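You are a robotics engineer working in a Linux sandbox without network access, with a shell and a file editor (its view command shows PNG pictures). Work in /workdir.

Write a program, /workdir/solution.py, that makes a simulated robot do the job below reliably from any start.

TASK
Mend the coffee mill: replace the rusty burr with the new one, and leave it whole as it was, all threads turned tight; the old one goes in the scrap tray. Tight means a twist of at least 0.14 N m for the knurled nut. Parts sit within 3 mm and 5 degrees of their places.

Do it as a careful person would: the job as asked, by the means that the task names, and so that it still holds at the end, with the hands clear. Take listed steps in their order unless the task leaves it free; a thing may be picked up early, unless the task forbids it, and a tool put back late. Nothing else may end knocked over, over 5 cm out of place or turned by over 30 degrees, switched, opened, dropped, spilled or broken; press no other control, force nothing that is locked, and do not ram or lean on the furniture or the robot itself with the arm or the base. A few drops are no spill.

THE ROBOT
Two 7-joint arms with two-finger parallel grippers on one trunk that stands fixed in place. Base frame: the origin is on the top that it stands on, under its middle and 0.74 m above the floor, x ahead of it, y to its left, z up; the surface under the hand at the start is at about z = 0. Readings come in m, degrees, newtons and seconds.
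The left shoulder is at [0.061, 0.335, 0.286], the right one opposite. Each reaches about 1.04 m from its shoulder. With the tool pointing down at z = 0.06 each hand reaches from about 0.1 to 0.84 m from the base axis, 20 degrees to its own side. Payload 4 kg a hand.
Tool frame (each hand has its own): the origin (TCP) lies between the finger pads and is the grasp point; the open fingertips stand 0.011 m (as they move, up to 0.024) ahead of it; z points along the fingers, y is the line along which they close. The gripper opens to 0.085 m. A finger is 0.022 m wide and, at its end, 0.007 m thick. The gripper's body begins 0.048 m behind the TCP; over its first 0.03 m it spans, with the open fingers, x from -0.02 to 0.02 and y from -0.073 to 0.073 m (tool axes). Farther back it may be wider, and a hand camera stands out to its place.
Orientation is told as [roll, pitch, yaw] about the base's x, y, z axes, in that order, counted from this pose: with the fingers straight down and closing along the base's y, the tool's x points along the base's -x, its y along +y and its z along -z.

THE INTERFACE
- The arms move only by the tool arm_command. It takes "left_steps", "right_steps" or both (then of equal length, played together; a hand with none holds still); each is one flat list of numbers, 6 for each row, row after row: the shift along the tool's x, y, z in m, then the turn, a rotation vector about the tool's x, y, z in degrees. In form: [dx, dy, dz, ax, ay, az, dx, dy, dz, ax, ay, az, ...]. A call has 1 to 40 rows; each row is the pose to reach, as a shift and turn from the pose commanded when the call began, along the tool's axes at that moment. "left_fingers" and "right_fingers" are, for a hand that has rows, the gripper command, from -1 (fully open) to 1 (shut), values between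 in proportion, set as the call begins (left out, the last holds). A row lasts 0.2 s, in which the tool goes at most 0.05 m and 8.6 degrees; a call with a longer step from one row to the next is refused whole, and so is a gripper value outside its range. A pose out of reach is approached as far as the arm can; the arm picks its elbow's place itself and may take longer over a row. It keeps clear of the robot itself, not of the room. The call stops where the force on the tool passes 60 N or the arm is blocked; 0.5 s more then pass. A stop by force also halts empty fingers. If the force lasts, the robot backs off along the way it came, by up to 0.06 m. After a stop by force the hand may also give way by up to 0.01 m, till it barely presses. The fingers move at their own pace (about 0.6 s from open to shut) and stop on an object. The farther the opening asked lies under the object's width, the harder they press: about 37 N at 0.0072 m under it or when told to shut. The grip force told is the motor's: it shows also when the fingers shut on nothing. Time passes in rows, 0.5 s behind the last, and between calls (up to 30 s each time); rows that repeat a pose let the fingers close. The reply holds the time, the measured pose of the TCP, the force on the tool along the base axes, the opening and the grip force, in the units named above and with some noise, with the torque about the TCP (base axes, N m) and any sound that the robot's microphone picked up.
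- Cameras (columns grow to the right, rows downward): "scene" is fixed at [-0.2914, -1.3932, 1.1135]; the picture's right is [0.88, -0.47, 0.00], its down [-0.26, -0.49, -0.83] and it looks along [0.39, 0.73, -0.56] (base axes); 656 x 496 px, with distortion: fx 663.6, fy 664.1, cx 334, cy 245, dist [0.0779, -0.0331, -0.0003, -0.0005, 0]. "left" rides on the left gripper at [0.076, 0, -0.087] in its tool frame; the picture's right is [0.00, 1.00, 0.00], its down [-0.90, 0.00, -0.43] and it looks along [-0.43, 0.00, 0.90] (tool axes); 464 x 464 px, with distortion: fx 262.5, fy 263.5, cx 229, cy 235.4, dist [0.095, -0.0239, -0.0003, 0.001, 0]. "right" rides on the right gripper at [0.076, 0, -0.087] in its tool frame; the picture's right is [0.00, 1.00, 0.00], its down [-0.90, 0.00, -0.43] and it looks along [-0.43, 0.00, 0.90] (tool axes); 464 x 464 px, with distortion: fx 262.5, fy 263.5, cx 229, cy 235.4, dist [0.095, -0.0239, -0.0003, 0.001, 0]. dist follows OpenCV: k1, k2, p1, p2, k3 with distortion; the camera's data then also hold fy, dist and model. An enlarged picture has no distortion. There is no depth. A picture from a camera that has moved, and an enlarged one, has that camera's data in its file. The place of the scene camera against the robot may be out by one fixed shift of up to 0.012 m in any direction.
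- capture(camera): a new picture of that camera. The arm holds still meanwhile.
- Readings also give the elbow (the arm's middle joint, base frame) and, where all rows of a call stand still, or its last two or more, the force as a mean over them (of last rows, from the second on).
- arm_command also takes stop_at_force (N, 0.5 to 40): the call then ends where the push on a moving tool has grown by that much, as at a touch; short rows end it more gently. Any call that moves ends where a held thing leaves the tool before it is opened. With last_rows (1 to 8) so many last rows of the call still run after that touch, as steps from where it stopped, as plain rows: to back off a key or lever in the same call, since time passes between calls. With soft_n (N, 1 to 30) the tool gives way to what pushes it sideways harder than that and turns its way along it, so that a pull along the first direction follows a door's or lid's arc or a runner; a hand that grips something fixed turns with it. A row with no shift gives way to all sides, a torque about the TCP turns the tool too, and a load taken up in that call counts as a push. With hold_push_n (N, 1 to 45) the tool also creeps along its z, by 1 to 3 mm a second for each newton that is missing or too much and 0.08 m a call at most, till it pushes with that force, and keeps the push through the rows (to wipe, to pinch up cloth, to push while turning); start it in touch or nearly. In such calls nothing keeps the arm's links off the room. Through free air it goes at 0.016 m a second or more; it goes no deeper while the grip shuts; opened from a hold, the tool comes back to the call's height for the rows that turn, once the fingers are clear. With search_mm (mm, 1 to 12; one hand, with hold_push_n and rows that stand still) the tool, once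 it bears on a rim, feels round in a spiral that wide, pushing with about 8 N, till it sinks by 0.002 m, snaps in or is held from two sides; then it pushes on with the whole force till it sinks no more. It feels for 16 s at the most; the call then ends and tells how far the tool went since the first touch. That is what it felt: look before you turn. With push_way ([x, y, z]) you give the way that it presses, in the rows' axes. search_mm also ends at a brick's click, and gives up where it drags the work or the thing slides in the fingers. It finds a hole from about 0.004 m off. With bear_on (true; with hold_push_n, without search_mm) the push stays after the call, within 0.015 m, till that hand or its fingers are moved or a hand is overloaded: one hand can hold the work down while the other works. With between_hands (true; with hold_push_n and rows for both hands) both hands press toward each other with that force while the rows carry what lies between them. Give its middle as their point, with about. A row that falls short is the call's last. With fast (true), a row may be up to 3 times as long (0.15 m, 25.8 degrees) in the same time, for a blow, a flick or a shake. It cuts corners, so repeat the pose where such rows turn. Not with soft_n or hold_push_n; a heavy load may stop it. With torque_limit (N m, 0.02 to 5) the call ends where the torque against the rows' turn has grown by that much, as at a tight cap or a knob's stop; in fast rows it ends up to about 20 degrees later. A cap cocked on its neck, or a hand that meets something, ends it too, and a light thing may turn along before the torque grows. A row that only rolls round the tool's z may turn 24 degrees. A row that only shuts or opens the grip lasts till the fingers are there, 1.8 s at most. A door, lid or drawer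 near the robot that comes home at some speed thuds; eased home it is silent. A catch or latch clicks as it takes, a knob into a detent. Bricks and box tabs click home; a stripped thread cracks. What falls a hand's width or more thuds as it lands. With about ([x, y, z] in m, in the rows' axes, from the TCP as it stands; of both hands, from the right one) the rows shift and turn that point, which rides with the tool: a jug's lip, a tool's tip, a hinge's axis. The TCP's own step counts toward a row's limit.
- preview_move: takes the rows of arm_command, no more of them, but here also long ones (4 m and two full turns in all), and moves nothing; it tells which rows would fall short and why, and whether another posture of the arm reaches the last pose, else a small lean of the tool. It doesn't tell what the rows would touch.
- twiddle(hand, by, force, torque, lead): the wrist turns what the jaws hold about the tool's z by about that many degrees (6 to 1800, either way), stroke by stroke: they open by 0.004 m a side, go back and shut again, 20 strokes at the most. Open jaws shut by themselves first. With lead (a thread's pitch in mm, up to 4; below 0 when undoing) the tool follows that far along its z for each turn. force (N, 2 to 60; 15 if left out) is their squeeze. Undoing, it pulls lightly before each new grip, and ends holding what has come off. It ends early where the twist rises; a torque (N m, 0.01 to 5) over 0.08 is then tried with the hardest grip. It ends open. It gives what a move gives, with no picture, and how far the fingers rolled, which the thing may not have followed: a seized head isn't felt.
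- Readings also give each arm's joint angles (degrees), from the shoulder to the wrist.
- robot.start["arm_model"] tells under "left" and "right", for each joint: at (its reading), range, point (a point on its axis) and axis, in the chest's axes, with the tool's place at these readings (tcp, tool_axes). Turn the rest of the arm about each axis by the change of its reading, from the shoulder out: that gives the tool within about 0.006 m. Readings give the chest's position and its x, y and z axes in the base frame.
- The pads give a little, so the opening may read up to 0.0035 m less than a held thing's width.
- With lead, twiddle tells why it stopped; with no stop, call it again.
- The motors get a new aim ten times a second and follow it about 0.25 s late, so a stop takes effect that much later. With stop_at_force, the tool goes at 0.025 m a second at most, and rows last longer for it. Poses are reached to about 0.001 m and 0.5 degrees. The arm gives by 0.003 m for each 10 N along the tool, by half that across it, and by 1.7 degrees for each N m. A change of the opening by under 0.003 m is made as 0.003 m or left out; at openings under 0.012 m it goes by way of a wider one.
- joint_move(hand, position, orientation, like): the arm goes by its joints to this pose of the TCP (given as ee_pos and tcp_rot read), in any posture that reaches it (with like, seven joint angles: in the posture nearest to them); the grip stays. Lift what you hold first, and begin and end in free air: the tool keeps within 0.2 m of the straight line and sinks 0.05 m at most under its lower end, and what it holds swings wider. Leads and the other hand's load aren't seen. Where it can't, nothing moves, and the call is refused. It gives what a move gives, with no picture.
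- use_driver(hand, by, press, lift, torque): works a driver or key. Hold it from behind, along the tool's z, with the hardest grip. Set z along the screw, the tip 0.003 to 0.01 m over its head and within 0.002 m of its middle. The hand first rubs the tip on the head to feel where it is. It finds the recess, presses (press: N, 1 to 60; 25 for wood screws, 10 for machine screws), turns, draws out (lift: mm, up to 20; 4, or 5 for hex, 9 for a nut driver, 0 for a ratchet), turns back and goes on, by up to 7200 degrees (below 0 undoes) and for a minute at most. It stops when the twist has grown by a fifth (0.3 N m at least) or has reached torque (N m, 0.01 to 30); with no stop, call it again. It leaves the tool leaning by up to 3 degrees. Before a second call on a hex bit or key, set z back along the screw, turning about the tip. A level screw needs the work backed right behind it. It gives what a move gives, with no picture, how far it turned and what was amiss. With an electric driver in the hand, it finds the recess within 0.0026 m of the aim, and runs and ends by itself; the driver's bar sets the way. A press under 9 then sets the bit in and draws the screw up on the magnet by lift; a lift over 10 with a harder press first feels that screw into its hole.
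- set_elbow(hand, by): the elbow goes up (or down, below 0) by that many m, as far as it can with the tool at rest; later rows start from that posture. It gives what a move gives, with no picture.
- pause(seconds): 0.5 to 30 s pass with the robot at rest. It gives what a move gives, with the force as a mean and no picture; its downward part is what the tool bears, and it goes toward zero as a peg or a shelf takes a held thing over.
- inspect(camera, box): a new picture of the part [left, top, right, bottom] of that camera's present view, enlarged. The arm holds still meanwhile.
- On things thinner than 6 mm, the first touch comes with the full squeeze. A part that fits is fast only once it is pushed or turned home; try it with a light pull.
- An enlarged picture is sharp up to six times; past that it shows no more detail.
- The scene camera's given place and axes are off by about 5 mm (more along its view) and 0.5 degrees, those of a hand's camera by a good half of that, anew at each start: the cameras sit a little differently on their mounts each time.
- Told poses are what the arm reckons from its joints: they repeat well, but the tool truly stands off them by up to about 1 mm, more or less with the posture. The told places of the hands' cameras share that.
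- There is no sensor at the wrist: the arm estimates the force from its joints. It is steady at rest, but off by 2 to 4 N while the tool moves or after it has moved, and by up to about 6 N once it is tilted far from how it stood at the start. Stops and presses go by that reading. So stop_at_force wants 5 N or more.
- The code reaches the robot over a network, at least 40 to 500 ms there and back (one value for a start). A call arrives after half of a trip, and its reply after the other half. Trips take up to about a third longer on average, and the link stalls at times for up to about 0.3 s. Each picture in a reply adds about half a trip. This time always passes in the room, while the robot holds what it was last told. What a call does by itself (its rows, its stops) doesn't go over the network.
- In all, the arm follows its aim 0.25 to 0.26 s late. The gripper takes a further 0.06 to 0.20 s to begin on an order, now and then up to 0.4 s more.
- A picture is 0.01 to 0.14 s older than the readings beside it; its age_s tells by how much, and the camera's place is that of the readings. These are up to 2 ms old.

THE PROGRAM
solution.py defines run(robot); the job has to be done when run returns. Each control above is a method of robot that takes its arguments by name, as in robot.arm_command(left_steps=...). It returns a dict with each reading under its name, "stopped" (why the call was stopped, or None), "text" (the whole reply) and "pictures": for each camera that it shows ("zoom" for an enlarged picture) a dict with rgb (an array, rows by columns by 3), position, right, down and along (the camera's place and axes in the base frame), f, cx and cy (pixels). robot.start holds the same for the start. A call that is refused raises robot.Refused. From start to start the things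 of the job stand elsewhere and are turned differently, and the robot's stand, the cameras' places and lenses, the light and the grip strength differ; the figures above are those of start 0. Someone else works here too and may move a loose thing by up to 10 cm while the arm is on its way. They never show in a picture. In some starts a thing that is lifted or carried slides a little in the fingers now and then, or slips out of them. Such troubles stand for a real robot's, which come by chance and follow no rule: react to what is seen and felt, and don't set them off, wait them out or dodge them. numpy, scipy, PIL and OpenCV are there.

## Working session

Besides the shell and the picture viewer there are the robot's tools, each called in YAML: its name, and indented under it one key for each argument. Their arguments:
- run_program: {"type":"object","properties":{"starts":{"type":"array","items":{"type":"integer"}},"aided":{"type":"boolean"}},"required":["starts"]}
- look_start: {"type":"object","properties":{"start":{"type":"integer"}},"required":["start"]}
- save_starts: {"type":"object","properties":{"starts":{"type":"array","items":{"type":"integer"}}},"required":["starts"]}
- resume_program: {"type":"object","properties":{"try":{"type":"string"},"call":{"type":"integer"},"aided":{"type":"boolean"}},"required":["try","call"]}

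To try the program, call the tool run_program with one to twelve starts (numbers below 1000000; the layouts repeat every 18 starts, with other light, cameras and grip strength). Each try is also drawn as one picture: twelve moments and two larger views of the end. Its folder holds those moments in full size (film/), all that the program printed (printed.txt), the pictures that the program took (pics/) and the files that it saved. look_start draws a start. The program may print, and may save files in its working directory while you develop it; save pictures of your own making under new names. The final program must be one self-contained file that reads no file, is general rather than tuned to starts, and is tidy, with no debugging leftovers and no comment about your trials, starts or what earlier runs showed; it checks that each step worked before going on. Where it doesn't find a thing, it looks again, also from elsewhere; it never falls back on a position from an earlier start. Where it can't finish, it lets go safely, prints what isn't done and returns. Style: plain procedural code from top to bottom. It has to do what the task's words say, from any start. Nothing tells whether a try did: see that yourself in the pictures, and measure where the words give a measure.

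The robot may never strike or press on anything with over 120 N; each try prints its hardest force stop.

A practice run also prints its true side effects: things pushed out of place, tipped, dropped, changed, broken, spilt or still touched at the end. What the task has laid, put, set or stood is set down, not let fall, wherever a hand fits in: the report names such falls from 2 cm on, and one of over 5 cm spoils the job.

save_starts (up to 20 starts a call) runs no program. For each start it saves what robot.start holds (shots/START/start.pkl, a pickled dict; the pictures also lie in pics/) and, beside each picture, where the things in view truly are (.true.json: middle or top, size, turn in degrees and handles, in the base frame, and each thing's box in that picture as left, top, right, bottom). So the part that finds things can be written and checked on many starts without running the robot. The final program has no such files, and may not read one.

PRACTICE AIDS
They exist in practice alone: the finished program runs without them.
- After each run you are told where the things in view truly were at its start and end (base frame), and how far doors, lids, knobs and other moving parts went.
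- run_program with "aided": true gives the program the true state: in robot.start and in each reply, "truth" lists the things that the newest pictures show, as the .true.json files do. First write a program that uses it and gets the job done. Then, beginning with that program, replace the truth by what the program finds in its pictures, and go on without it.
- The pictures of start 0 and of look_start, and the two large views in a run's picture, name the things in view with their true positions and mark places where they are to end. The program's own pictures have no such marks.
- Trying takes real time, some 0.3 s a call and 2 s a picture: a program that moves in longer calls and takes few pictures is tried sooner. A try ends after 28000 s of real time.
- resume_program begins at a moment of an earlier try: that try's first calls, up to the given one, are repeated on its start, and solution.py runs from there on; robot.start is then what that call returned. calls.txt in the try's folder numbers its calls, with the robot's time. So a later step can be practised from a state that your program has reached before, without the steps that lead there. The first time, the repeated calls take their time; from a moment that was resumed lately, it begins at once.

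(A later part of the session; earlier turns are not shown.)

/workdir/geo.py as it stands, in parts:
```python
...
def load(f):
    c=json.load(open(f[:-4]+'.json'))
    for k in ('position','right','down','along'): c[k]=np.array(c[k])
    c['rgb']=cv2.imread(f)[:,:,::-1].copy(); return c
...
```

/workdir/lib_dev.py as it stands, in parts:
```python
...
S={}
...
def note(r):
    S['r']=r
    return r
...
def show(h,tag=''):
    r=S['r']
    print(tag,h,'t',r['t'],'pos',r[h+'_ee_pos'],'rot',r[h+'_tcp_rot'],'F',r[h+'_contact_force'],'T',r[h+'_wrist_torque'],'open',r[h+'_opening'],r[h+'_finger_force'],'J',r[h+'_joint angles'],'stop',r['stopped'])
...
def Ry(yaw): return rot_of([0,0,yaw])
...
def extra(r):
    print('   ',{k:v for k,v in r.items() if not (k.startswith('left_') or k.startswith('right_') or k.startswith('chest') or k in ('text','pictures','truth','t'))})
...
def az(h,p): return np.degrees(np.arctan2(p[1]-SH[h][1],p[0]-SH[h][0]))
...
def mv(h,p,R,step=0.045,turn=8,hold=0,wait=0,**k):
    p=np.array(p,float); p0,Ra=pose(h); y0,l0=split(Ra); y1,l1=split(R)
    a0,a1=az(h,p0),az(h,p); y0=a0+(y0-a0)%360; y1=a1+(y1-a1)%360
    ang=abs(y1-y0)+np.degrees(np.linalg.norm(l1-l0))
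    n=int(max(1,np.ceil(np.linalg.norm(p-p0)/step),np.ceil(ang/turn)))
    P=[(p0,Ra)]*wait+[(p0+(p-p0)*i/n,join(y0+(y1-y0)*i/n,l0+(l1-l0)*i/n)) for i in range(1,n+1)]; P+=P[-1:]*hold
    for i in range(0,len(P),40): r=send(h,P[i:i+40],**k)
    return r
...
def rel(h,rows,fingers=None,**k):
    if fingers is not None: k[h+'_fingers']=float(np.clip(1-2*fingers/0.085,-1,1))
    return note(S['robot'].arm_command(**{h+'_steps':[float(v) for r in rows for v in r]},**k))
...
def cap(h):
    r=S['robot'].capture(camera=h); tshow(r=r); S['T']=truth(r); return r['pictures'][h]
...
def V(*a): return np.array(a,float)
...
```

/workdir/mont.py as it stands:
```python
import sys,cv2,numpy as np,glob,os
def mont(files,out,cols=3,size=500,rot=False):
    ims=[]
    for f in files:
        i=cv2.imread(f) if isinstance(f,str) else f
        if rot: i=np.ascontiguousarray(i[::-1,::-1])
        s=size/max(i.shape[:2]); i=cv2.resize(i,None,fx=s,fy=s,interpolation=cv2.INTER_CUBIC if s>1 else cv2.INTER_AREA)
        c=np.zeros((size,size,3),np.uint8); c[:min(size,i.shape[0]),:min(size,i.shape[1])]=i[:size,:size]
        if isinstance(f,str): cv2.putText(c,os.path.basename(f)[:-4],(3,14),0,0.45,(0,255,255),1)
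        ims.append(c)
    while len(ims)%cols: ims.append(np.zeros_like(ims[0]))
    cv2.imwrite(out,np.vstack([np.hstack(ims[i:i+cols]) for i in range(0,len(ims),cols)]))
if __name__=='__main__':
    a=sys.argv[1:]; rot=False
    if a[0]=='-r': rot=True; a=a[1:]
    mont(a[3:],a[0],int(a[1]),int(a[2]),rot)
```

```bash
cd /workdir && grep -v "^ *{" runs/013_start0/printed.txt | head -24 | sed 's/| hopper.*| new/| new/' | cut -c1-230
```

```text
on right t 394.3 pos [0.3065, -0.0033, 0.2252] rot [-0.3, -0.3, 103.2] F [0.0, -6.3, 1.1] T [-0.09, 0.17, 0.08] open 0.0276 35.7 J [101.4, 32.5, 74.8, 102.1, -33.4, 71.3, -94.4] stop None
   TRUTH mill [0.306, -0.002, 0.103] y-112.0 t0 [0.0, 0.206] | nut [0.306, -0.002, 0.208] y-146.0 t0 [0.199, 0.217] | crank [0.289, -0.043, 0.2] y-113.0 t4 [0.177, 0.223] | new [0.306, -0.002, 0.154] y-23.0 t0 [0.113, 0.195]
back right t 399.6 pos [0.3064, -0.0021, 0.2249] rot [0.3, 0.2, -16.5] F [1.8, -0.2, 0.6] T [0.18, 0.31, 0.02] open 0.0396 0.0 J [6.9, 57.4, -98.0, 98.6, 56.6, 91.7, 55.1] stop None
on right t 404.8 pos [0.3065, -0.0034, 0.2243] rot [-0.2, 0.1, 103.0] F [0.3, -6.0, 1.5] T [-0.07, 0.09, -0.08] open 0.0272 35.9 J [101.6, 33.2, 75.3, 101.9, -33.7, 71.8, -94.4] stop None
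   TRUTH mill [0.306, -0.002, 0.103] y-112.0 t0 [0.0, 0.206] | nut [0.306, -0.002, 0.208] y-30.0 t0 [0.199, 0.217] | crank [0.289, -0.043, 0.2] y-113.0 t4 [0.177, 0.223] | new [0.306, -0.002, 0.154] y-23.0 t0 [0.113, 0.195]
back right t 410.7 pos [0.3048, -0.0019, 0.2238] rot [-0.1, -0.1, -16.4] F [1.3, 0.0, 1.4] T [0.1, 0.36, -0.02] open 0.0404 0.0 J [7.4, 57.3, -97.6, 98.5, 56.5, 91.9, 54.9] stop None
on right t 416.3 pos [0.3064, -0.0028, 0.2241] rot [-0.2, 0.0, 103.3] F [-2.2, -4.2, 0.6] T [-0.26, 0.28, -0.06] open 0.0268 36.7 J [101.5, 33.2, 75.1, 101.9, -33.8, 71.7, -94.1] stop None
   TRUTH mill [0.306, -0.002, 0.103] y-112.0 t0 [0.0, 0.206] | nut [0.306, -0.002, 0.207] y89.0 t0 [0.198, 0.216] | crank [0.289, -0.043, 0.2] y-112.0 t4 [0.177, 0.223] | new [0.306, -0.002, 0.154] y-23.0 t0 [0.113, 0.195]
back right t 421.6 pos [0.3069, -0.0015, 0.2236] rot [0.1, -0.1, -16.4] F [1.7, -0.5, 0.3] T [0.12, 0.28, -0.05] open 0.0404 0.1 J [7.2, 57.4, -97.7, 98.6, 56.8, 91.7, 55.1] stop None
on right t 428.8 pos [0.3065, -0.0035, 0.2228] rot [-0.2, 0.2, 103.1] F [-0.2, -5.6, 0.8] T [0.25, -0.07, 0.2] open 0.0272 35.9 J [101.5, 33.3, 75.1, 102.1, -33.7, 71.5, -94.3] stop None
   TRUTH mill [0.306, -0.002, 0.103] y-112.0 t0 [0.0, 0.206] | nut [0.306, -0.002, 0.206] y-152.0 t0 [0.197, 0.215] | crank [0.289, -0.043, 0.2] y-113.0 t4 [0.177, 0.223] | new [0.306, -0.002, 0.154] y-23.0 t0 [0.113, 0.195]
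back right t 434.1 pos [0.3058, -0.0019, 0.2234] rot [0.1, 0.0, -16.4] F [-0.6, 0.2, -0.4] T [-0.1, 0.06, 0.02] open 0.0404 0.1 J [7.2, 57.6, -98.0, 98.6, 56.8, 92.0, 54.8] stop None
on right t 441.3 pos [0.3064, -0.0034, 0.2215] rot [-0.1, -0.1, 103.3] F [3.4, -4.1, 0.4] T [0.13, 0.16, -0.04] open 0.0272 36.0 J [101.5, 33.7, 75.5, 102.3, -34.5, 71.7, -93.3] stop None
   TRUTH mill [0.306, -0.002, 0.103] y-112.0 t0 [0.0, 0.206] | nut [0.306, -0.002, 0.206] y-32.0 t0 [0.197, 0.215] | crank [0.289, -0.043, 0.2] y-113.0 t4 [0.177, 0.222] | new [0.306, -0.002, 0.154] y-23.0 t0 [0.113, 0.195]
back right t 446.2 pos [0.3064, -0.0022, 0.2215] rot [0.0, 0.3, -16.4] F [1.6, -0.6, 1.1] T [0.26, 0.16, 0.04] open 0.0404 0.0 J [7.0, 57.5, -97.5, 98.7, 56.6, 91.4, 55.3] stop None
on right t 451.5 pos [0.3066, -0.0041, 0.2216] rot [-0.4, 0.4, 103.0] F [-0.6, -5.0, 1.8] T [0.02, 0.13, -0.14] open 0.0272 35.9 J [101.8, 33.7, 75.6, 102.2, -34.0, 71.5, -94.1] stop None
   TRUTH mill [0.306, -0.002, 0.103] y-112.0 t0 [0.0, 0.206] | nut [0.306, -0.002, 0.205] y87.0 t0 [0.196, 0.214] | crank [0.289, -0.042, 0.201] y-114.0 t2 [0.179, 0.222] | new [0.306, -0.002, 0.154] y-23.0 t0 [0.113, 0.195]
back right t 456.6 pos [0.3063, -0.0018, 0.2214] rot [0.2, -0.1, -16.3] F [0.8, -0.3, 2.3] T [0.15, 0.16, -0.14] open 0.0404 0.0 J [7.2, 57.6, -97.7, 99.0, 57.0, 91.5, 54.8] stop None
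on right t 460.2 pos [0.3066, -0.0014, 0.2209] rot [0.1, -0.2, -107.0] F [-2.2, -0.3, 0.7] T [0.13, -0.17, -0.03] open 0.0276 36.8 J [27.0, 23.2, -36.2, 99.2, 15.3, 62.7, 5.0] stop stopped in row 8 (right hand): the torque grew by
   TRUTH mill [0.306, -0.002, 0.103] y-112.0 t0 [0.0, 0.206] | nut [0.306, -0.002, 0.205] y2.0 t0 [0.196, 0.214] | crank [0.289, -0.042, 0.201] y-114.0 t2 [0.18, 0.222] | new [0.306, -0.002, 0.154] y-23.0 t0 [0.113, 0.195]
t: 460.2
left_ee_pos: [0.2494, 0.5, 0.4504]
left_tcp_rot: [0.0, -0.1, 81.1]
left_contact_force: [-0.4, -0.4, 2.0]
```

```bash
cd /workdir && tail -2 runs/013_start0/calls.txt; cat > body.py <<'EOF'
def run(robot):
    S['robot']=robot; note(robot.start)
    h='right'; M=V(0.306,-0.002,0); my=-112; by=-120
    for i in range(16):
        r=rel(h,[[0,0,0,0,0,4],[0,0,0,0,0,8]]+[[0,0,0,0,0,8]]*3); show(h,'on'); 
        r=robot.pause(seconds=0.5); print('   pause T',r['right_wrist_torque'],r['right_tcp_rot'],[ (k,v) for k,v in r.items() if 'sound' in k or 'hear' in k]); cap(h)
EOF
cat lib_dev.py body.py > solution.py
```

```text
305 460.2 s arm_command
306 460.3 s capture
```

resume_program:
  try: "runs/013_start0"
  call: 306
  aided: true

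```text
start 0: the program ran to its end; ended at 508 s after 48 calls; force stops 0; side effects: handmill nut is still touched; picture: runs/014_start0/film.png
truly, at the start (base frame, m): coffee mill middle [0.306, -0.002, 0.103], turned -112.0 degrees; grounds drawer middle [0.289, 0.004, 0.044], turned -112.0 degrees; new burr middle [0.2, 0.155, 0.041], turned -74.0 degrees; copper hopper middle [0.306, -0.002, 0.144], turned -112.0 degrees; mill crank middle [0.29, -0.043, 0.201], turned -112.0 degrees; knurled nut middle [0.306, -0.002, 0.205], turned -112.0 degrees; rusty burr middle [0.306, -0.002, 0.154], turned -112.0 degrees; leaflet middle [0.537, -0.244, 0.133], turned -85.0 degrees; stoneware weight middle [0.345, 0.253, 0.013], turned -90.0 degrees; screw lid middle [0.255, 0.325, 0.022], turned -90.0 degrees
truly, at the end (base frame, m): coffee mill middle [0.306, -0.002, 0.103], turned -112.0 degrees; new burr middle [0.306, -0.002, 0.154], turned -23.0 degrees; copper hopper middle [0.306, -0.002, 0.144], turned -109.0 degrees; mill crank middle [0.288, -0.042, 0.201], turned -115.0 degrees; knurled nut middle [0.306, -0.002, 0.205], turned 1.0 degrees; stoneware weight middle [0.345, 0.253, 0.013], turned -90.0 degrees; leaflet middle [0.537, -0.244, 0.133], turned -85.0 degrees; screw lid middle [0.255, 0.325, 0.022], turned -90.0 degrees; jar of red cabbage middle [0.295, 0.46, 0.07], turned -90.0 degrees; press grid middle [0.36, 0.34, 0.016], turned -90.0 degrees; airlock cup middle [0.37, 0.624, 0.049], turned -90.0 degrees; grommet middle [0.37, 0.573, 0.036], turned -90.0 degrees; sealing ring middle [0.26, 0.6, 0.019], turned -90.0 degrees
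.7, 0.2] T [0.1, 0.12, 0.31] open 0.0276 36.5 J [42.5, 20.0, -13.8, 99.6, 5.2, 61.5, -80.1] stop None
   pause T [0.09, 0.14, 0.26] [0.5, -0.2, 158.0] []
   TRUTH mill [0.306, -0.002, 0.103] y-112.0 t0 [0.0, 0.206] | nut [0.306, -0.002, 0.205] y1.0 t0 [0.196, 0.214] | crank [0.288, -0.042, 0.201] y-115.0 t2 [0.18, 0.222] | hopper [0.306, -0.002, 0.144] y-109.0 t0 [0.113, 0.176] | new [0.306, -0.002, 0.154] y-23.0 t0 [0.113, 0.195]
on right t 497.6 pos [0.3061, -0.0023, 0.2203] rot [0.1, -0.3, 149.5] F [-1.1, -1.8, 0.5] T [-0.09, 0.09, 0.16] open 0.028 36.7 J [43.7, 19.6, -12.0, 100.0, 4.3, 61.0, -87.6] stop None
   pause T [-0.1, 0.11, 0.14] [0.1, -0.3, 149.5] []
   TRUTH mill [0.306, -0.002, 0.103] y-112.0 t0 [0.0, 0.206] | nut [0.306, -0.002, 0.205] y1.0 t0 [0.196, 0.214] | crank [0.288, -0.042, 0.201] y-115.0 t2 [0.18, 0.222] | hopper [0.306, -0.002, 0.144] y-109.0 t0 [0.113, 0.176] | new [0.306, -0.002, 0.154] y-23.0 t0 [0.113, 0.195]
on right t 500.6 pos [0.3058, -0.0019, 0.2203] rot [0.4, -0.3, 141.7] F [-0.4, -2.7, 0.8] T [0.09, 0.23, 0.03] open 0.0276 36.5 J [45.0, 19.6, -10.4, 99.8, 3.6, 61.2, -94.8] stop None
   pause T [0.1, 0.23, 0.02] [0.4, -0.3, 141.7] []
   TRUTH mill [0.306, -0.002, 0.103] y-112.0 t0 [0.0, 0.206] | nut [0.306, -0.002, 0.205] y1.0 t0 [0.196, 0.214] | crank [0.288, -0.042, 0.201] y-115.0 t2 [0.18, 0.222] | hopper [0.306, -0.002, 0.144] y-109.0 t0 [0.113, 0.176] | new [0.306, -0.002, 0.154] y-23.0 t0 [0.113, 0.195]
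on right t 503.5 pos [0.3058, -0.0019, 0.2203] rot [0.1, 0.0, 134.0] F [0.9, -2.0, 0.3] T [-0.17, 0.32, 0.29] open 0.0272 35.8 J [46.4, 19.3, -8.7, 100.2, 3.2, 60.8, -102.2] stop None
   pause T [-0.15, 0.3, 0.28] [0.1, -0.1, 134.0] []
   TRUTH mill [0.306, -0.002, 0.103] y-112.0 t0 [0.0, 0.206] | nut [0.306, -0.002, 0.205] y1.0 t0 [0.196, 0.214] | crank [0.288, -0.042, 0.201] y-115.0 t2 [0.18, 0.222] | hopper [0.306, -0.002, 0.144] y-109.0 t0 [0.113, 0.176] | new [0.306, -0.002, 0.154] y-23.0 t0 [0.113, 0.195]
on right t 506.5 pos [0.3057, -0.0015, 0.2203] rot [0.4, 0.0, 125.7] F [-0.9, -3.0, 0.7] T [0.07, 0.27, 0.27] open 0.028 37.1 J [47.8, 19.4, -6.9, 99.9, 2.5, 61.2, -109.8] stop None
   pause T [0.07, 0.27, 0.26] [0.3, 0.0, 125.7] []
   TRUTH mill [0.306, -0.002, 0.103] y-112.0 t0 [0.0, 0.206] | nut [0.306, -0.002, 0.205] y1.0 t0 [0.196, 0.214] | crank [0.288, -0.042, 0.201] y-115.0 t2 [0.18, 0.222] | hopper [0.306, -0.002, 0.144] y-109.0 t0 [0.113, 0.176] | new [0.306, -0.002, 0.154] y-23.0 t0 [0.113, 0.195]
```

```bash
cd /workdir && cat runs/014_start0/printed.txt | sed 's/| hopper.*| new/| new/' | cut -c1-230
```

```text
on right t 462.0 pos [0.3067, -0.0014, 0.2208] rot [0.1, -0.2, -114.1] F [0.9, -0.6, 1.1] T [0.15, 0.15, 0.19] open 0.028 36.4 J [28.2, 22.9, -34.4, 99.2, 14.4, 62.5, -1.2] stop None
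   pause T [0.15, 0.15, 0.18] [0.0, -0.2, -114.1] []
   TRUTH mill [0.306, -0.002, 0.103] y-112.0 t0 [0.0, 0.206] | nut [0.306, -0.002, 0.205] y1.0 t0 [0.196, 0.214] | crank [0.289, -0.042, 0.201] y-114.0 t2 [0.18, 0.222] | new [0.306, -0.002, 0.154] y-23.0 t0 [0.113, 0.195]
on right t 465.0 pos [0.3071, -0.0013, 0.2207] rot [0.1, -0.2, -122.3] F [-0.1, -0.5, 1.0] T [-0.06, -0.18, 0.14] open 0.028 36.5 J [29.5, 22.5, -32.3, 99.2, 13.4, 62.3, -8.4] stop None
   pause T [-0.03, -0.15, 0.12] [0.0, -0.2, -122.3] []
   TRUTH mill [0.306, -0.002, 0.103] y-112.0 t0 [0.0, 0.206] | nut [0.306, -0.002, 0.205] y1.0 t0 [0.196, 0.214] | crank [0.289, -0.042, 0.201] y-114.0 t2 [0.18, 0.222] | new [0.306, -0.002, 0.154] y-23.0 t0 [0.113, 0.195]
on right t 468.0 pos [0.3076, -0.0013, 0.2207] rot [-0.1, -0.2, -130.5] F [-0.6, -1.4, -0.8] T [0.24, -0.15, -0.03] open 0.0272 36.3 J [30.7, 22.2, -30.3, 99.2, 12.3, 62.1, -15.5] stop None
   pause T [0.23, -0.14, -0.04] [-0.1, -0.2, -130.5] []
   TRUTH mill [0.306, -0.002, 0.103] y-112.0 t0 [0.0, 0.206] | nut [0.306, -0.002, 0.205] y1.0 t0 [0.196, 0.214] | crank [0.289, -0.042, 0.201] y-114.0 t2 [0.18, 0.222] | new [0.306, -0.002, 0.154] y-23.0 t0 [0.113, 0.195]
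on right t 470.9 pos [0.3079, -0.0013, 0.2206] rot [0.2, -0.1, -138.0] F [2.6, -0.6, -0.6] T [-0.07, 0.13, 0.65] open 0.0276 37.3 J [32.1, 21.8, -28.5, 99.3, 11.7, 62.0, -22.4] stop None
   pause T [-0.06, 0.13, 0.62] [0.1, -0.1, -138.0] []
   TRUTH mill [0.306, -0.002, 0.103] y-112.0 t0 [0.0, 0.206] | nut [0.306, -0.002, 0.205] y1.0 t0 [0.196, 0.214] | crank [0.289, -0.042, 0.201] y-114.0 t2 [0.18, 0.222] | new [0.306, -0.002, 0.154] y-23.0 t0 [0.113, 0.195]
on right t 473.9 pos [0.3077, -0.0016, 0.2205] rot [0.2, -0.1, -146.0] F [2.4, -1.4, 1.4] T [0.04, 0.08, 0.31] open 0.028 36.6 J [33.5, 21.5, -26.5, 99.4, 10.9, 61.8, -29.6] stop None
   pause T [0.06, 0.1, 0.34] [0.2, -0.1, -146.0] []
   TRUTH mill [0.306, -0.002, 0.103] y-112.0 t0 [0.0, 0.206] | nut [0.306, -0.002, 0.205] y1.0 t0 [0.196, 0.214] | crank [0.288, -0.042, 0.201] y-114.0 t2 [0.18, 0.222] | new [0.306, -0.002, 0.154] y-23.0 t0 [0.113, 0.195]
on right t 476.8 pos [0.3074, -0.0019, 0.2205] rot [0.4, -0.2, -154.5] F [1.4, -2.6, 1.3] T [-0.1, 0.23, 0.15] open 0.0276 36.5 J [35.0, 21.3, -24.5, 99.4, 10.1, 61.9, -37.3] stop None
   pause T [-0.06, 0.23, 0.15] [0.3, -0.2, -154.5] []
   TRUTH mill [0.306, -0.002, 0.103] y-112.0 t0 [0.0, 0.206] | nut [0.306, -0.002, 0.205] y1.0 t0 [0.196, 0.214] | crank [0.288, -0.042, 0.201] y-114.0 t2 [0.18, 0.222] | new [0.306, -0.002, 0.154] y-23.0 t0 [0.113, 0.195]
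on right t 479.8 pos [0.3074, -0.0021, 0.2205] rot [0.2, 0.2, -162.6] F [1.9, -2.6, 0.8] T [-0.16, 0.02, 0.04] open 0.0272 36.5 J [36.3, 20.7, -22.6, 99.8, 9.3, 61.3, -44.7] stop None
   pause T [-0.12, 0.02, 0.04] [0.2, 0.2, -162.6] []
   TRUTH mill [0.306, -0.002, 0.103] y-112.0 t0 [0.0, 0.206] | nut [0.306, -0.002, 0.205] y1.0 t0 [0.196, 0.214] | crank [0.288, -0.042, 0.201] y-115.0 t2 [0.18, 0.222] | new [0.306, -0.002, 0.154] y-23.0 t0 [0.113, 0.195]
on right t 482.7 pos [0.3072, -0.0022, 0.2204] rot [0.4, -0.1, -170.1] F [2.7, -3.5, -0.2] T [0.04, 0.19, 0.38] open 0.0276 37.3 J [37.5, 20.7, -20.9, 99.5, 8.5, 61.6, -51.4] stop None
   pause T [0.03, 0.2, 0.38] [0.4, -0.1, -170.1] []
   TRUTH mill [0.306, -0.002, 0.103] y-112.0 t0 [0.0, 0.206] | nut [0.306, -0.002, 0.205] y1.0 t0 [0.196, 0.214] | crank [0.288, -0.042, 0.201] y-115.0 t2 [0.18, 0.222] | new [0.306, -0.002, 0.154] y-23.0 t0 [0.113, 0.195]
on right t 485.7 pos [0.3069, -0.0024, 0.2204] rot [0.3, -0.2, -178.4] F [1.7, -2.0, -0.3] T [-0.13, -0.03, 0.21] open 0.028 36.7 J [38.7, 20.4, -19.1, 99.6, 7.5, 61.5, -58.7] stop None
   pause T [-0.13, -0.04, 0.21] [0.2, -0.2, -178.4] []
   TRUTH mill [0.306, -0.002, 0.103] y-112.0 t0 [0.0, 0.206] | nut [0.306, -0.002, 0.205] y1.0 t0 [0.196, 0.214] | crank [0.288, -0.042, 0.201] y-115.0 t2 [0.18, 0.222] | new [0.306, -0.002, 0.154] y-23.0 t0 [0.113, 0.195]
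on right t 488.6 pos [0.3065, -0.0024, 0.2203] rot [0.3, 0.0, 173.4] F [0.7, -2.1, 0.8] T [-0.21, 0.12, 0.08] open 0.0276 36.8 J [40.1, 20.2, -17.2, 99.8, 6.8, 61.3, -66.2] stop None
   pause T [-0.25, 0.11, 0.08] [0.3, 0.0, 173.4] []
   TRUTH mill [0.306, -0.002, 0.103] y-112.0 t0 [0.0, 0.206] | nut [0.306, -0.002, 0.205] y1.0 t0 [0.196, 0.214] | crank [0.288, -0.042, 0.201] y-115.0 t2 [0.18, 0.222] | new [0.306, -0.002, 0.154] y-23.0 t0 [0.113, 0.195]
on right t 491.7 pos [0.3065, -0.0024, 0.2203] rot [0.3, 0.1, 165.8] F [-0.1, -3.0, 1.0] T [0.01, -0.01, 0.33] open 0.0268 36.4 J [41.5, 20.0, -15.5, 99.8, 6.2, 61.3, -73.4] stop None
   pause T [0.02, -0.03, 0.32] [0.3, 0.1, 165.8] []
   TRUTH mill [0.306, -0.002, 0.103] y-112.0 t0 [0.0, 0.206] | nut [0.306, -0.002, 0.205] y1.0 t0 [0.196, 0.214] | crank [0.288, -0.042, 0.201] y-115.0 t2 [0.18, 0.222] | new [0.306, -0.002, 0.154] y-23.0 t0 [0.113, 0.195]
on right t 494.6 pos [0.3062, -0.0023, 0.2202] rot [0.5, -0.2, 158.0] F [0.2, -3.7, 0.2] T [0.1, 0.12, 0.31] open 0.0276 36.5 J [42.5, 20.0, -13.8, 99.6, 5.2, 61.5, -80.1] stop None
   pause T [0.09, 0.14, 0.26] [0.5, -0.2, 158.0] []
   TRUTH mill [0.306, -0.002, 0.103] y-112.0 t0 [0.0, 0.206] | nut [0.306, -0.002, 0.205] y1.0 t0 [0.196, 0.214] | crank [0.288, -0.042, 0.201] y-115.0 t2 [0.18, 0.222] | new [0.306, -0.002, 0.154] y-23.0 t0 [0.113, 0.195]
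on right t 497.6 pos [0.3061, -0.0023, 0.2203] rot [0.1, -0.3, 149.5] F [-1.1, -1.8, 0.5] T [-0.09, 0.09, 0.16] open 0.028 36.7 J [43.7, 19.6, -12.0, 100.0, 4.3, 61.0, -87.6] stop None
   pause T [-0.1, 0.11, 0.14] [0.1, -0.3, 149.5] []
   TRUTH mill [0.306, -0.002, 0.103] y-112.0 t0 [0.0, 0.206] | nut [0.306, -0.002, 0.205] y1.0 t0 [0.196, 0.214] | crank [0.288, -0.042, 0.201] y-115.0 t2 [0.18, 0.222] | new [0.306, -0.002, 0.154] y-23.0 t0 [0.113, 0.195]
on right t 500.6 pos [0.3058, -0.0019, 0.2203] rot [0.4, -0.3, 141.7] F [-0.4, -2.7, 0.8] T [0.09, 0.23, 0.03] open 0.0276 36.5 J [45.0, 19.6, -10.4, 99.8, 3.6, 61.2, -94.8] stop None
   pause T [0.1, 0.23, 0.02] [0.4, -0.3, 141.7] []
   TRUTH mill [0.306, -0.002, 0.103] y-112.0 t0 [0.0, 0.206] | nut [0.306, -0.002, 0.205] y1.0 t0 [0.196, 0.214] | crank [0.288, -0.042, 0.201] y-115.0 t2 [0.18, 0.222] | new [0.306, -0.002, 0.154] y-23.0 t0 [0.113, 0.195]
on right t 503.5 pos [0.3058, -0.0019, 0.2203] rot [0.1, 0.0, 134.0] F [0.9, -2.0, 0.3] T [-0.17, 0.32, 0.29] open 0.0272 35.8 J [46.4, 19.3, -8.7, 100.2, 3.2, 60.8, -102.2] stop None
   pause T [-0.15, 0.3, 0.28] [0.1, -0.1, 134.0] []
   TRUTH mill [0.306, -0.002, 0.103] y-112.0 t0 [0.0, 0.206] | nut [0.306, -0.002, 0.205] y1.0 t0 [0.196, 0.214] | crank [0.288, -0.042, 0.201] y-115.0 t2 [0.18, 0.222] | new [0.306, -0.002, 0.154] y-23.0 t0 [0.113, 0.195]
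on right t 506.5 pos [0.3057, -0.0015, 0.2203] rot [0.4, 0.0, 125.7] F [-0.9, -3.0, 0.7] T [0.07, 0.27, 0.27] open 0.028 37.1 J [47.8, 19.4, -6.9, 99.9, 2.5, 61.2, -109.8] stop None
   pause T [0.07, 0.27, 0.26] [0.3, 0.0, 125.7] []
   TRUTH mill [0.306, -0.002, 0.103] y-112.0 t0 [0.0, 0.206] | nut [0.306, -0.002, 0.205] y1.0 t0 [0.196, 0.214] | crank [0.288, -0.042, 0.201] y-115.0 t2 [0.18, 0.222] | new [0.306, -0.002, 0.154] y-23.0 t0 [0.113, 0.195]
```

```bash
cd /workdir && cat > body.py <<'EOF'
def run(robot):
    S['robot']=robot; note(robot.start)
    h='right'; M=V(0.306,-0.002,0); my=-112; by=-120
    show(h)
    for i in range(3):
        r=note(robot.twiddle(hand=h,by=200,torque=0.17,lead=1,force=40)); show(h,'tw'); extra(r); cap(h)
    r=note(robot.twiddle(hand=h,by=60,torque=0.4,lead=1,force=40)); show(h,'tw'); extra(r); cap(h)
    mv(h,M+[0,0,0.2215],Ry(az(h,M)+280)); rel(h,[Z],fingers=0.0)
    Ts=[]
    for i in range(24):
        r=rel(h,[[0,0,0,0,0,3]]); Ts.append(r['right_wrist_torque'][2])
    print(r['t'],Ts,np.mean(Ts)); cap(h)
    Ts=[]
    for i in range(16):
        r=rel(h,[[0,0,0,0,0,8]]); Ts.append(r['right_wrist_torque'][2])
    print(r['t'],Ts,np.mean(Ts)); cap(h)
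    rel(h,[Z],fingers=0.04)
    Ts=[]
    for i in range(16):
        r=rel(h,[[0,0,0,0,0,-8]]); Ts.append(r['right_wrist_torque'][2])
    print(r['t'],Ts,np.mean(Ts)); cap(h)
    Ts=[]
    for i in range(16):
        r=rel(h,[[0,0,0,0,0,8]]); Ts.append(r['right_wrist_torque'][2])
    print(r['t'],Ts,np.mean(Ts)); cap(h)
EOF
cat lib_dev.py body.py > solution.py
```

```text
(no output)
```

resume_program:
  try: "runs/013_start0"
  call: 303
  aided: true

```text
start 0: the program ran to its end; ended at 577 s after 87 calls; force stops 0; side effects: none; picture: runs/015_start0/film.png
truly, at the start (base frame, m): coffee mill middle [0.306, -0.002, 0.103], turned -112.0 degrees; grounds drawer middle [0.289, 0.004, 0.044], turned -112.0 degrees; new burr middle [0.2, 0.155, 0.041], turned -74.0 degrees; copper hopper middle [0.306, -0.002, 0.144], turned -112.0 degrees; mill crank middle [0.29, -0.043, 0.201], turned -112.0 degrees; knurled nut middle [0.306, -0.002, 0.205], turned -112.0 degrees; rusty burr middle [0.306, -0.002, 0.154], turned -112.0 degrees; leaflet middle [0.537, -0.244, 0.133], turned -85.0 degrees; stoneware weight middle [0.345, 0.253, 0.013], turned -90.0 degrees; screw lid middle [0.255, 0.325, 0.022], turned -90.0 degrees
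truly, at the end (base frame, m): coffee mill middle [0.306, -0.002, 0.103], turned -112.0 degrees; new burr middle [0.306, -0.002, 0.154], turned -23.0 degrees; copper hopper middle [0.306, -0.002, 0.144], turned -109.0 degrees; mill crank middle [0.289, -0.042, 0.201], turned -114.0 degrees; knurled nut middle [0.306, -0.002, 0.205], turned 1.0 degrees; stoneware weight middle [0.345, 0.253, 0.013], turned -90.0 degrees; leaflet middle [0.537, -0.244, 0.133], turned -85.0 degrees; screw lid middle [0.255, 0.325, 0.022], turned -90.0 degrees; jar of red cabbage middle [0.295, 0.46, 0.07], turned -90.0 degrees; press grid middle [0.36, 0.34, 0.016], turned -90.0 degrees; airlock cup middle [0.37, 0.624, 0.049], turned -90.0 degrees; grommet middle [0.37, 0.573, 0.036], turned -90.0 degrees; sealing ring middle [0.26, 0.6, 0.019], turned -90.0 degrees
0, 0.206] | nut [0.306, -0.002, 0.205] y5.0 t0 [0.196, 0.214] | crank [0.289, -0.042, 0.201] y-113.0 t2 [0.18, 0.222] | hopper [0.306, -0.002, 0.144] y-109.0 t0 [0.113, 0.176] | new [0.306, -0.002, 0.154] y-23.0 t0 [0.113, 0.195]
tw right t 508.1 pos [0.3065, -0.002, 0.2202] rot [-0.1, -0.5, -106.3] F [0.0, -0.8, -0.3] T [0.13, -0.02, 0.15] open 0.0416 0.2 J [9.0, 37.6, -71.6, 98.5, 37.3, 72.5, -15.8] stop the twist at the wrist rose to the torque asked for
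    {'stopped': 'the twist at the wrist rose to the torque asked for', 'fingers rolled': 2.0, 'strokes': 2}
   TRUTH mill [0.306, -0.002, 0.103] y-112.0 t0 [0.0, 0.206] | nut [0.306, -0.002, 0.205] y1.0 t0 [0.196, 0.214] | crank [0.289, -0.042, 0.201] y-114.0 t2 [0.18, 0.222] | hopper [0.306, -0.002, 0.144] y-109.0 t0 [0.113, 0.176] | new [0.306, -0.002, 0.154] y-23.0 t0 [0.113, 0.195]
533.8 [0.36, 0.29, 0.24, 0.03, 0.15, 0.39, 0.51, 0.6, 0.47, 0.45, 0.31, 0.22, 0.28, 0.02, 0.06, 0.2, 0.46, 0.46, 0.29, 0.29, 0.16, 0.09, 0.21, 0.13] 0.27791666666666665
   TRUTH mill [0.306, -0.002, 0.103] y-112.0 t0 [0.0, 0.206] | nut [0.306, -0.002, 0.205] y1.0 t0 [0.196, 0.214] | crank [0.289, -0.042, 0.201] y-114.0 t2 [0.18, 0.222] | hopper [0.306, -0.002, 0.144] y-109.0 t0 [0.113, 0.176] | new [0.306, -0.002, 0.154] y-23.0 t0 [0.113, 0.195]
548.9 [0.48, 0.29, 0.15, 0.05, 0.55, 0.51, 0.09, 0.16, 0.31, 0.39, -0.02, 0.15, 0.47, 0.21, 0.14, 0.47] 0.275
   TRUTH mill [0.306, -0.002, 0.103] y-112.0 t0 [0.0, 0.206] | nut [0.306, -0.002, 0.205] y1.0 t0 [0.196, 0.214] | crank [0.289, -0.042, 0.201] y-114.0 t2 [0.18, 0.222] | hopper [0.306, -0.002, 0.144] y-109.0 t0 [0.113, 0.176] | new [0.306, -0.002, 0.154] y-23.0 t0 [0.113, 0.195]
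563.5 [0.06, -0.12, -0.04, 0.11, 0.03, -0.14, -0.02, 0.16, -0.04, 0.03, 0.01, 0.07, 0.19, -0.1, -0.04, -0.02] 0.008749999999999999
   TRUTH mill [0.306, -0.002, 0.103] y-112.0 t0 [0.0, 0.206] | nut [0.306, -0.002, 0.205] y1.0 t0 [0.196, 0.214] | crank [0.289, -0.042, 0.201] y-114.0 t2 [0.18, 0.222] | hopper [0.306, -0.002, 0.144] y-109.0 t0 [0.113, 0.176] | new [0.306, -0.002, 0.154] y-23.0 t0 [0.113, 0.195]
577.2 [0.0, -0.2, 0.0, -0.19, -0.02, 0.1, -0.06, 0.05, 0.04, 0.02, -0.06, 0.01, 0.11, -0.01, 0.0, -0.04] -0.015625
   TRUTH mill [0.306, -0.002, 0.103] y-112.0 t0 [0.0, 0.206] | nut [0.306, -0.002, 0.205] y1.0 t0 [0.196, 0.214] | crank [0.289, -0.042, 0.201] y-114.0 t2 [0.18, 0.222] | hopper [0.306, -0.002, 0.144] y-109.0 t0 [0.113, 0.176] | new [0.306, -0.002, 0.154] y-23.0 t0 [0.113, 0.195]
```

```bash
cd /workdir && cat runs/015_start0/printed.txt | sed 's/| hopper.*| new/| new/' | cut -c1-600
```

```text
 right t 456.6 pos [0.3061, -0.0018, 0.2214] rot [0.2, -0.1, -16.3] F [0.8, -0.3, 2.3] T [0.15, 0.16, -0.14] open 0.0404 0.1 J [7.2, 57.6, -97.7, 99.0, 57.0, 91.5, 54.8] stop None
tw right t 471.0 pos [0.3064, -0.0022, 0.2206] rot [0.0, -0.2, -94.7] F [0.1, 0.4, -0.1] T [-0.02, 0.01, -0.09] open 0.0412 0.0 J [7.4, 41.2, -77.4, 98.7, 41.6, 75.4, -8.5] stop the twist at the wrist rose to the torque asked for
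    {'stopped': 'the twist at the wrist rose to the torque asked for', 'fingers rolled': 71.0, 'strokes': 3}
   TRUTH mill [0.306, -0.002, 0.103] y-112.0 t0 [0.0, 0.206] | nut [0.306, -0.002, 0.205] y9.0 t0 [0.196, 0.214] | crank [0.289, -0.042, 0.201] y-113.0 t2 [0.18, 0.222] | new [0.306, -0.002, 0.154] y-23.0 t0 [0.113, 0.195]
tw right t 483.3 pos [0.3064, -0.0023, 0.2205] rot [-0.1, -0.3, -96.9] F [1.0, 0.8, 0.3] T [-0.05, 0.26, -0.15] open 0.0412 0.1 J [7.7, 40.3, -76.0, 98.7, 40.5, 74.6, -9.5] stop the twist at the wrist rose to the torque asked for
    {'stopped': 'the twist at the wrist rose to the torque asked for', 'fingers rolled': 2.0, 'strokes': 2}
   TRUTH mill [0.306, -0.002, 0.103] y-112.0 t0 [0.0, 0.206] | nut [0.306, -0.002, 0.205] y7.0 t0 [0.196, 0.214] | crank [0.289, -0.042, 0.201] y-113.0 t2 [0.18, 0.222] | new [0.306, -0.002, 0.154] y-23.0 t0 [0.113, 0.195]
tw right t 495.6 pos [0.3065, -0.0021, 0.2203] rot [-0.1, -0.3, -99.2] F [0.3, -0.8, -0.4] T [0.04, 0.19, -0.01] open 0.0412 0.0 J [8.1, 39.3, -74.4, 98.7, 39.4, 73.7, -10.7] stop the twist at the wrist rose to the torque asked for
    {'stopped': 'the twist at the wrist rose to the torque asked for', 'fingers rolled': 2.0, 'strokes': 2}
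   TRUTH mill [0.306, -0.002, 0.103] y-112.0 t0 [0.0, 0.206] | nut [0.306, -0.002, 0.205] y5.0 t0 [0.196, 0.214] | crank [0.289, -0.042, 0.201] y-113.0 t2 [0.18, 0.222] | new [0.306, -0.002, 0.154] y-23.0 t0 [0.113, 0.195]
tw right t 508.1 pos [0.3065, -0.002, 0.2202] rot [-0.1, -0.5, -106.3] F [0.0, -0.8, -0.3] T [0.13, -0.02, 0.15] open 0.0416 0.2 J [9.0, 37.6, -71.6, 98.5, 37.3, 72.5, -15.8] stop the twist at the wrist rose to the torque asked for
    {'stopped': 'the twist at the wrist rose to the torque asked for', 'fingers rolled': 2.0, 'strokes': 2}
   TRUTH mill [0.306, -0.002, 0.103] y-112.0 t0 [0.0, 0.206] | nut [0.306, -0.002, 0.205] y1.0 t0 [0.196, 0.214] | crank [0.289, -0.042, 0.201] y-114.0 t2 [0.18, 0.222] | new [0.306, -0.002, 0.154] y-23.0 t0 [0.113, 0.195]
533.8 [0.36, 0.29, 0.24, 0.03, 0.15, 0.39, 0.51, 0.6, 0.47, 0.45, 0.31, 0.22, 0.28, 0.02, 0.06, 0.2, 0.46, 0.46, 0.29, 0.29, 0.16, 0.09, 0.21, 0.13] 0.27791666666666665
   TRUTH mill [0.306, -0.002, 0.103] y-112.0 t0 [0.0, 0.206] | nut [0.306, -0.002, 0.205] y1.0 t0 [0.196, 0.214] | crank [0.289, -0.042, 0.201] y-114.0 t2 [0.18, 0.222] | new [0.306, -0.002, 0.154] y-23.0 t0 [0.113, 0.195]
548.9 [0.48, 0.29, 0.15, 0.05, 0.55, 0.51, 0.09, 0.16, 0.31, 0.39, -0.02, 0.15, 0.47, 0.21, 0.14, 0.47] 0.275
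   TRUTH mill [0.306, -0.002, 0.103] y-112.0 t0 [0.0, 0.206] | nut [0.306, -0.002, 0.205] y1.0 t0 [0.196, 0.214] | crank [0.289, -0.042, 0.201] y-114.0 t2 [0.18, 0.222] | new [0.306, -0.002, 0.154] y-23.0 t0 [0.113, 0.195]
563.5 [0.06, -0.12, -0.04, 0.11, 0.03, -0.14, -0.02, 0.16, -0.04, 0.03, 0.01, 0.07, 0.19, -0.1, -0.04, -0.02] 0.008749999999999999
   TRUTH mill [0.306, -0.002, 0.103] y-112.0 t0 [0.0, 0.206] | nut [0.306, -0.002, 0.205] y1.0 t0 [0.196, 0.214] | crank [0.289, -0.042, 0.201] y-114.0 t2 [0.18, 0.222] | new [0.306, -0.002, 0.154] y-23.0 t0 [0.113, 0.195]
577.2 [0.0, -0.2, 0.0, -0.19, -0.02, 0.1, -0.06, 0.05, 0.04, 0.02, -0.06, 0.01, 0.11, -0.01, 0.0, -0.04] -0.015625
   TRUTH mill [0.306, -0.002, 0.103] y-112.0 t0 [0.0, 0.206] | nut [0.306, -0.002, 0.205] y1.0 t0 [0.196, 0.214] | crank [0.289, -0.042, 0.201] y-114.0 t2 [0.18, 0.222] | new [0.306, -0.002, 0.154] y-23.0 t0 [0.113, 0.195]
```

```bash
cd /workdir && ls shots/0 shots/0/pics && python3 - <<'EOF'
import json,glob
seen={}
for s in range(18):
    for f in glob.glob(f'shots/{s}/pics/*.true.json'):
        d=json.load(open(f))
        L=d if isinstance(d,list) else d.get('things',d)
        for t in L:
            seen.setdefault(t['name'],[]).append((s,t))
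for n,v in seen.items():
    t=v[0][1]
    print(n,sorted({s for s,_ in v}),t.get('size'),t.get('foot_top_z'))
print(seen['coffee mill'][0][1])
EOF
python3 mont.py my/scenes_a.png 3 600 shots/{0,2,5,8,12,14}/pics/000_scene.png
```

```text
shots/0:
pics
start.pkl

shots/0/pics:
000_left.json
000_left.png
000_left.true.json
000_right.json
000_right.png
000_right.true.json
000_scene.json
000_scene.png
000_scene.true.json
coffee mill [0, 1, 2, 3, 4, 5, 6, 7, 8, 9, 10, 11, 12, 13, 14, 15, 16, 17] [0.136, 0.136, 0.206] [0.0, 0.206]
grounds drawer [0, 1, 2, 3, 4, 5, 6, 7, 8, 9, 10, 11, 12, 13, 14, 15, 17] [0.088, 0.124, 0.05] [0.019, 0.069]
new burr [0, 1, 2, 3, 4, 5, 6, 7, 8, 9, 11, 12, 13, 14, 15, 16, 17] [0.044, 0.044, 0.082] [0.0, 0.082]
copper hopper [0, 1, 2, 3, 4, 5, 6, 7, 8, 9, 10, 11, 12, 13, 14, 15, 16, 17] [0.101, 0.098, 0.062] [0.113, 0.176]
mill crank [0, 1, 2, 3, 4, 5, 6, 7, 8, 9, 10, 11, 12, 13, 14, 15, 16, 17] [0.11, 0.025, 0.038] [0.18, 0.222]
knurled nut [0, 1, 2, 3, 4, 5, 6, 7, 8, 9, 10, 11, 12, 13, 14, 15, 16, 17] [0.028, 0.028, 0.018] [0.196, 0.214]
rusty burr [0, 1, 2, 3, 4, 5, 6, 7, 8, 9, 10, 11, 12, 13, 14, 15, 16, 17] [0.044, 0.044, 0.082] [0.113, 0.195]
leaflet [0, 1, 2, 3, 4, 5, 6, 7, 8, 9, 10, 11, 12, 13, 14, 15, 16, 17] [0.42, 0.193, 0.265] [0.0, 0.265]
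stoneware weight [0, 1, 2, 4, 8, 9, 10] [0.056, 0.056, 0.025] [0.0, 0.025]
screw lid [0, 1, 2, 4, 10] [0.086, 0.086, 0.044] [0.0, 0.044]
press grid [1, 2, 10] [0.058, 0.058, 0.031] [0.0, 0.031]
handmill scrap [4, 5, 6, 7, 8, 10, 11, 12, 13, 15, 17] [0.119, 0.104] None
orange t-shirt [5, 7, 11] None None
enamel basin [5, 7, 11] [0.31, 0.24, 0.08] [0.0, 0.08]
scrap tray [7, 11] [0.125, 0.11, 0.028] [0.0, 0.028]
{'name': 'coffee mill', 'centre': [0.306, -0.002, 0.103], 'size': [0.136, 0.136, 0.206], 'yaw': -112.0, 'tilt': 0, 'foot_top_z': [0.0, 0.206], 'box': [265, 227, 310, 289]}
```

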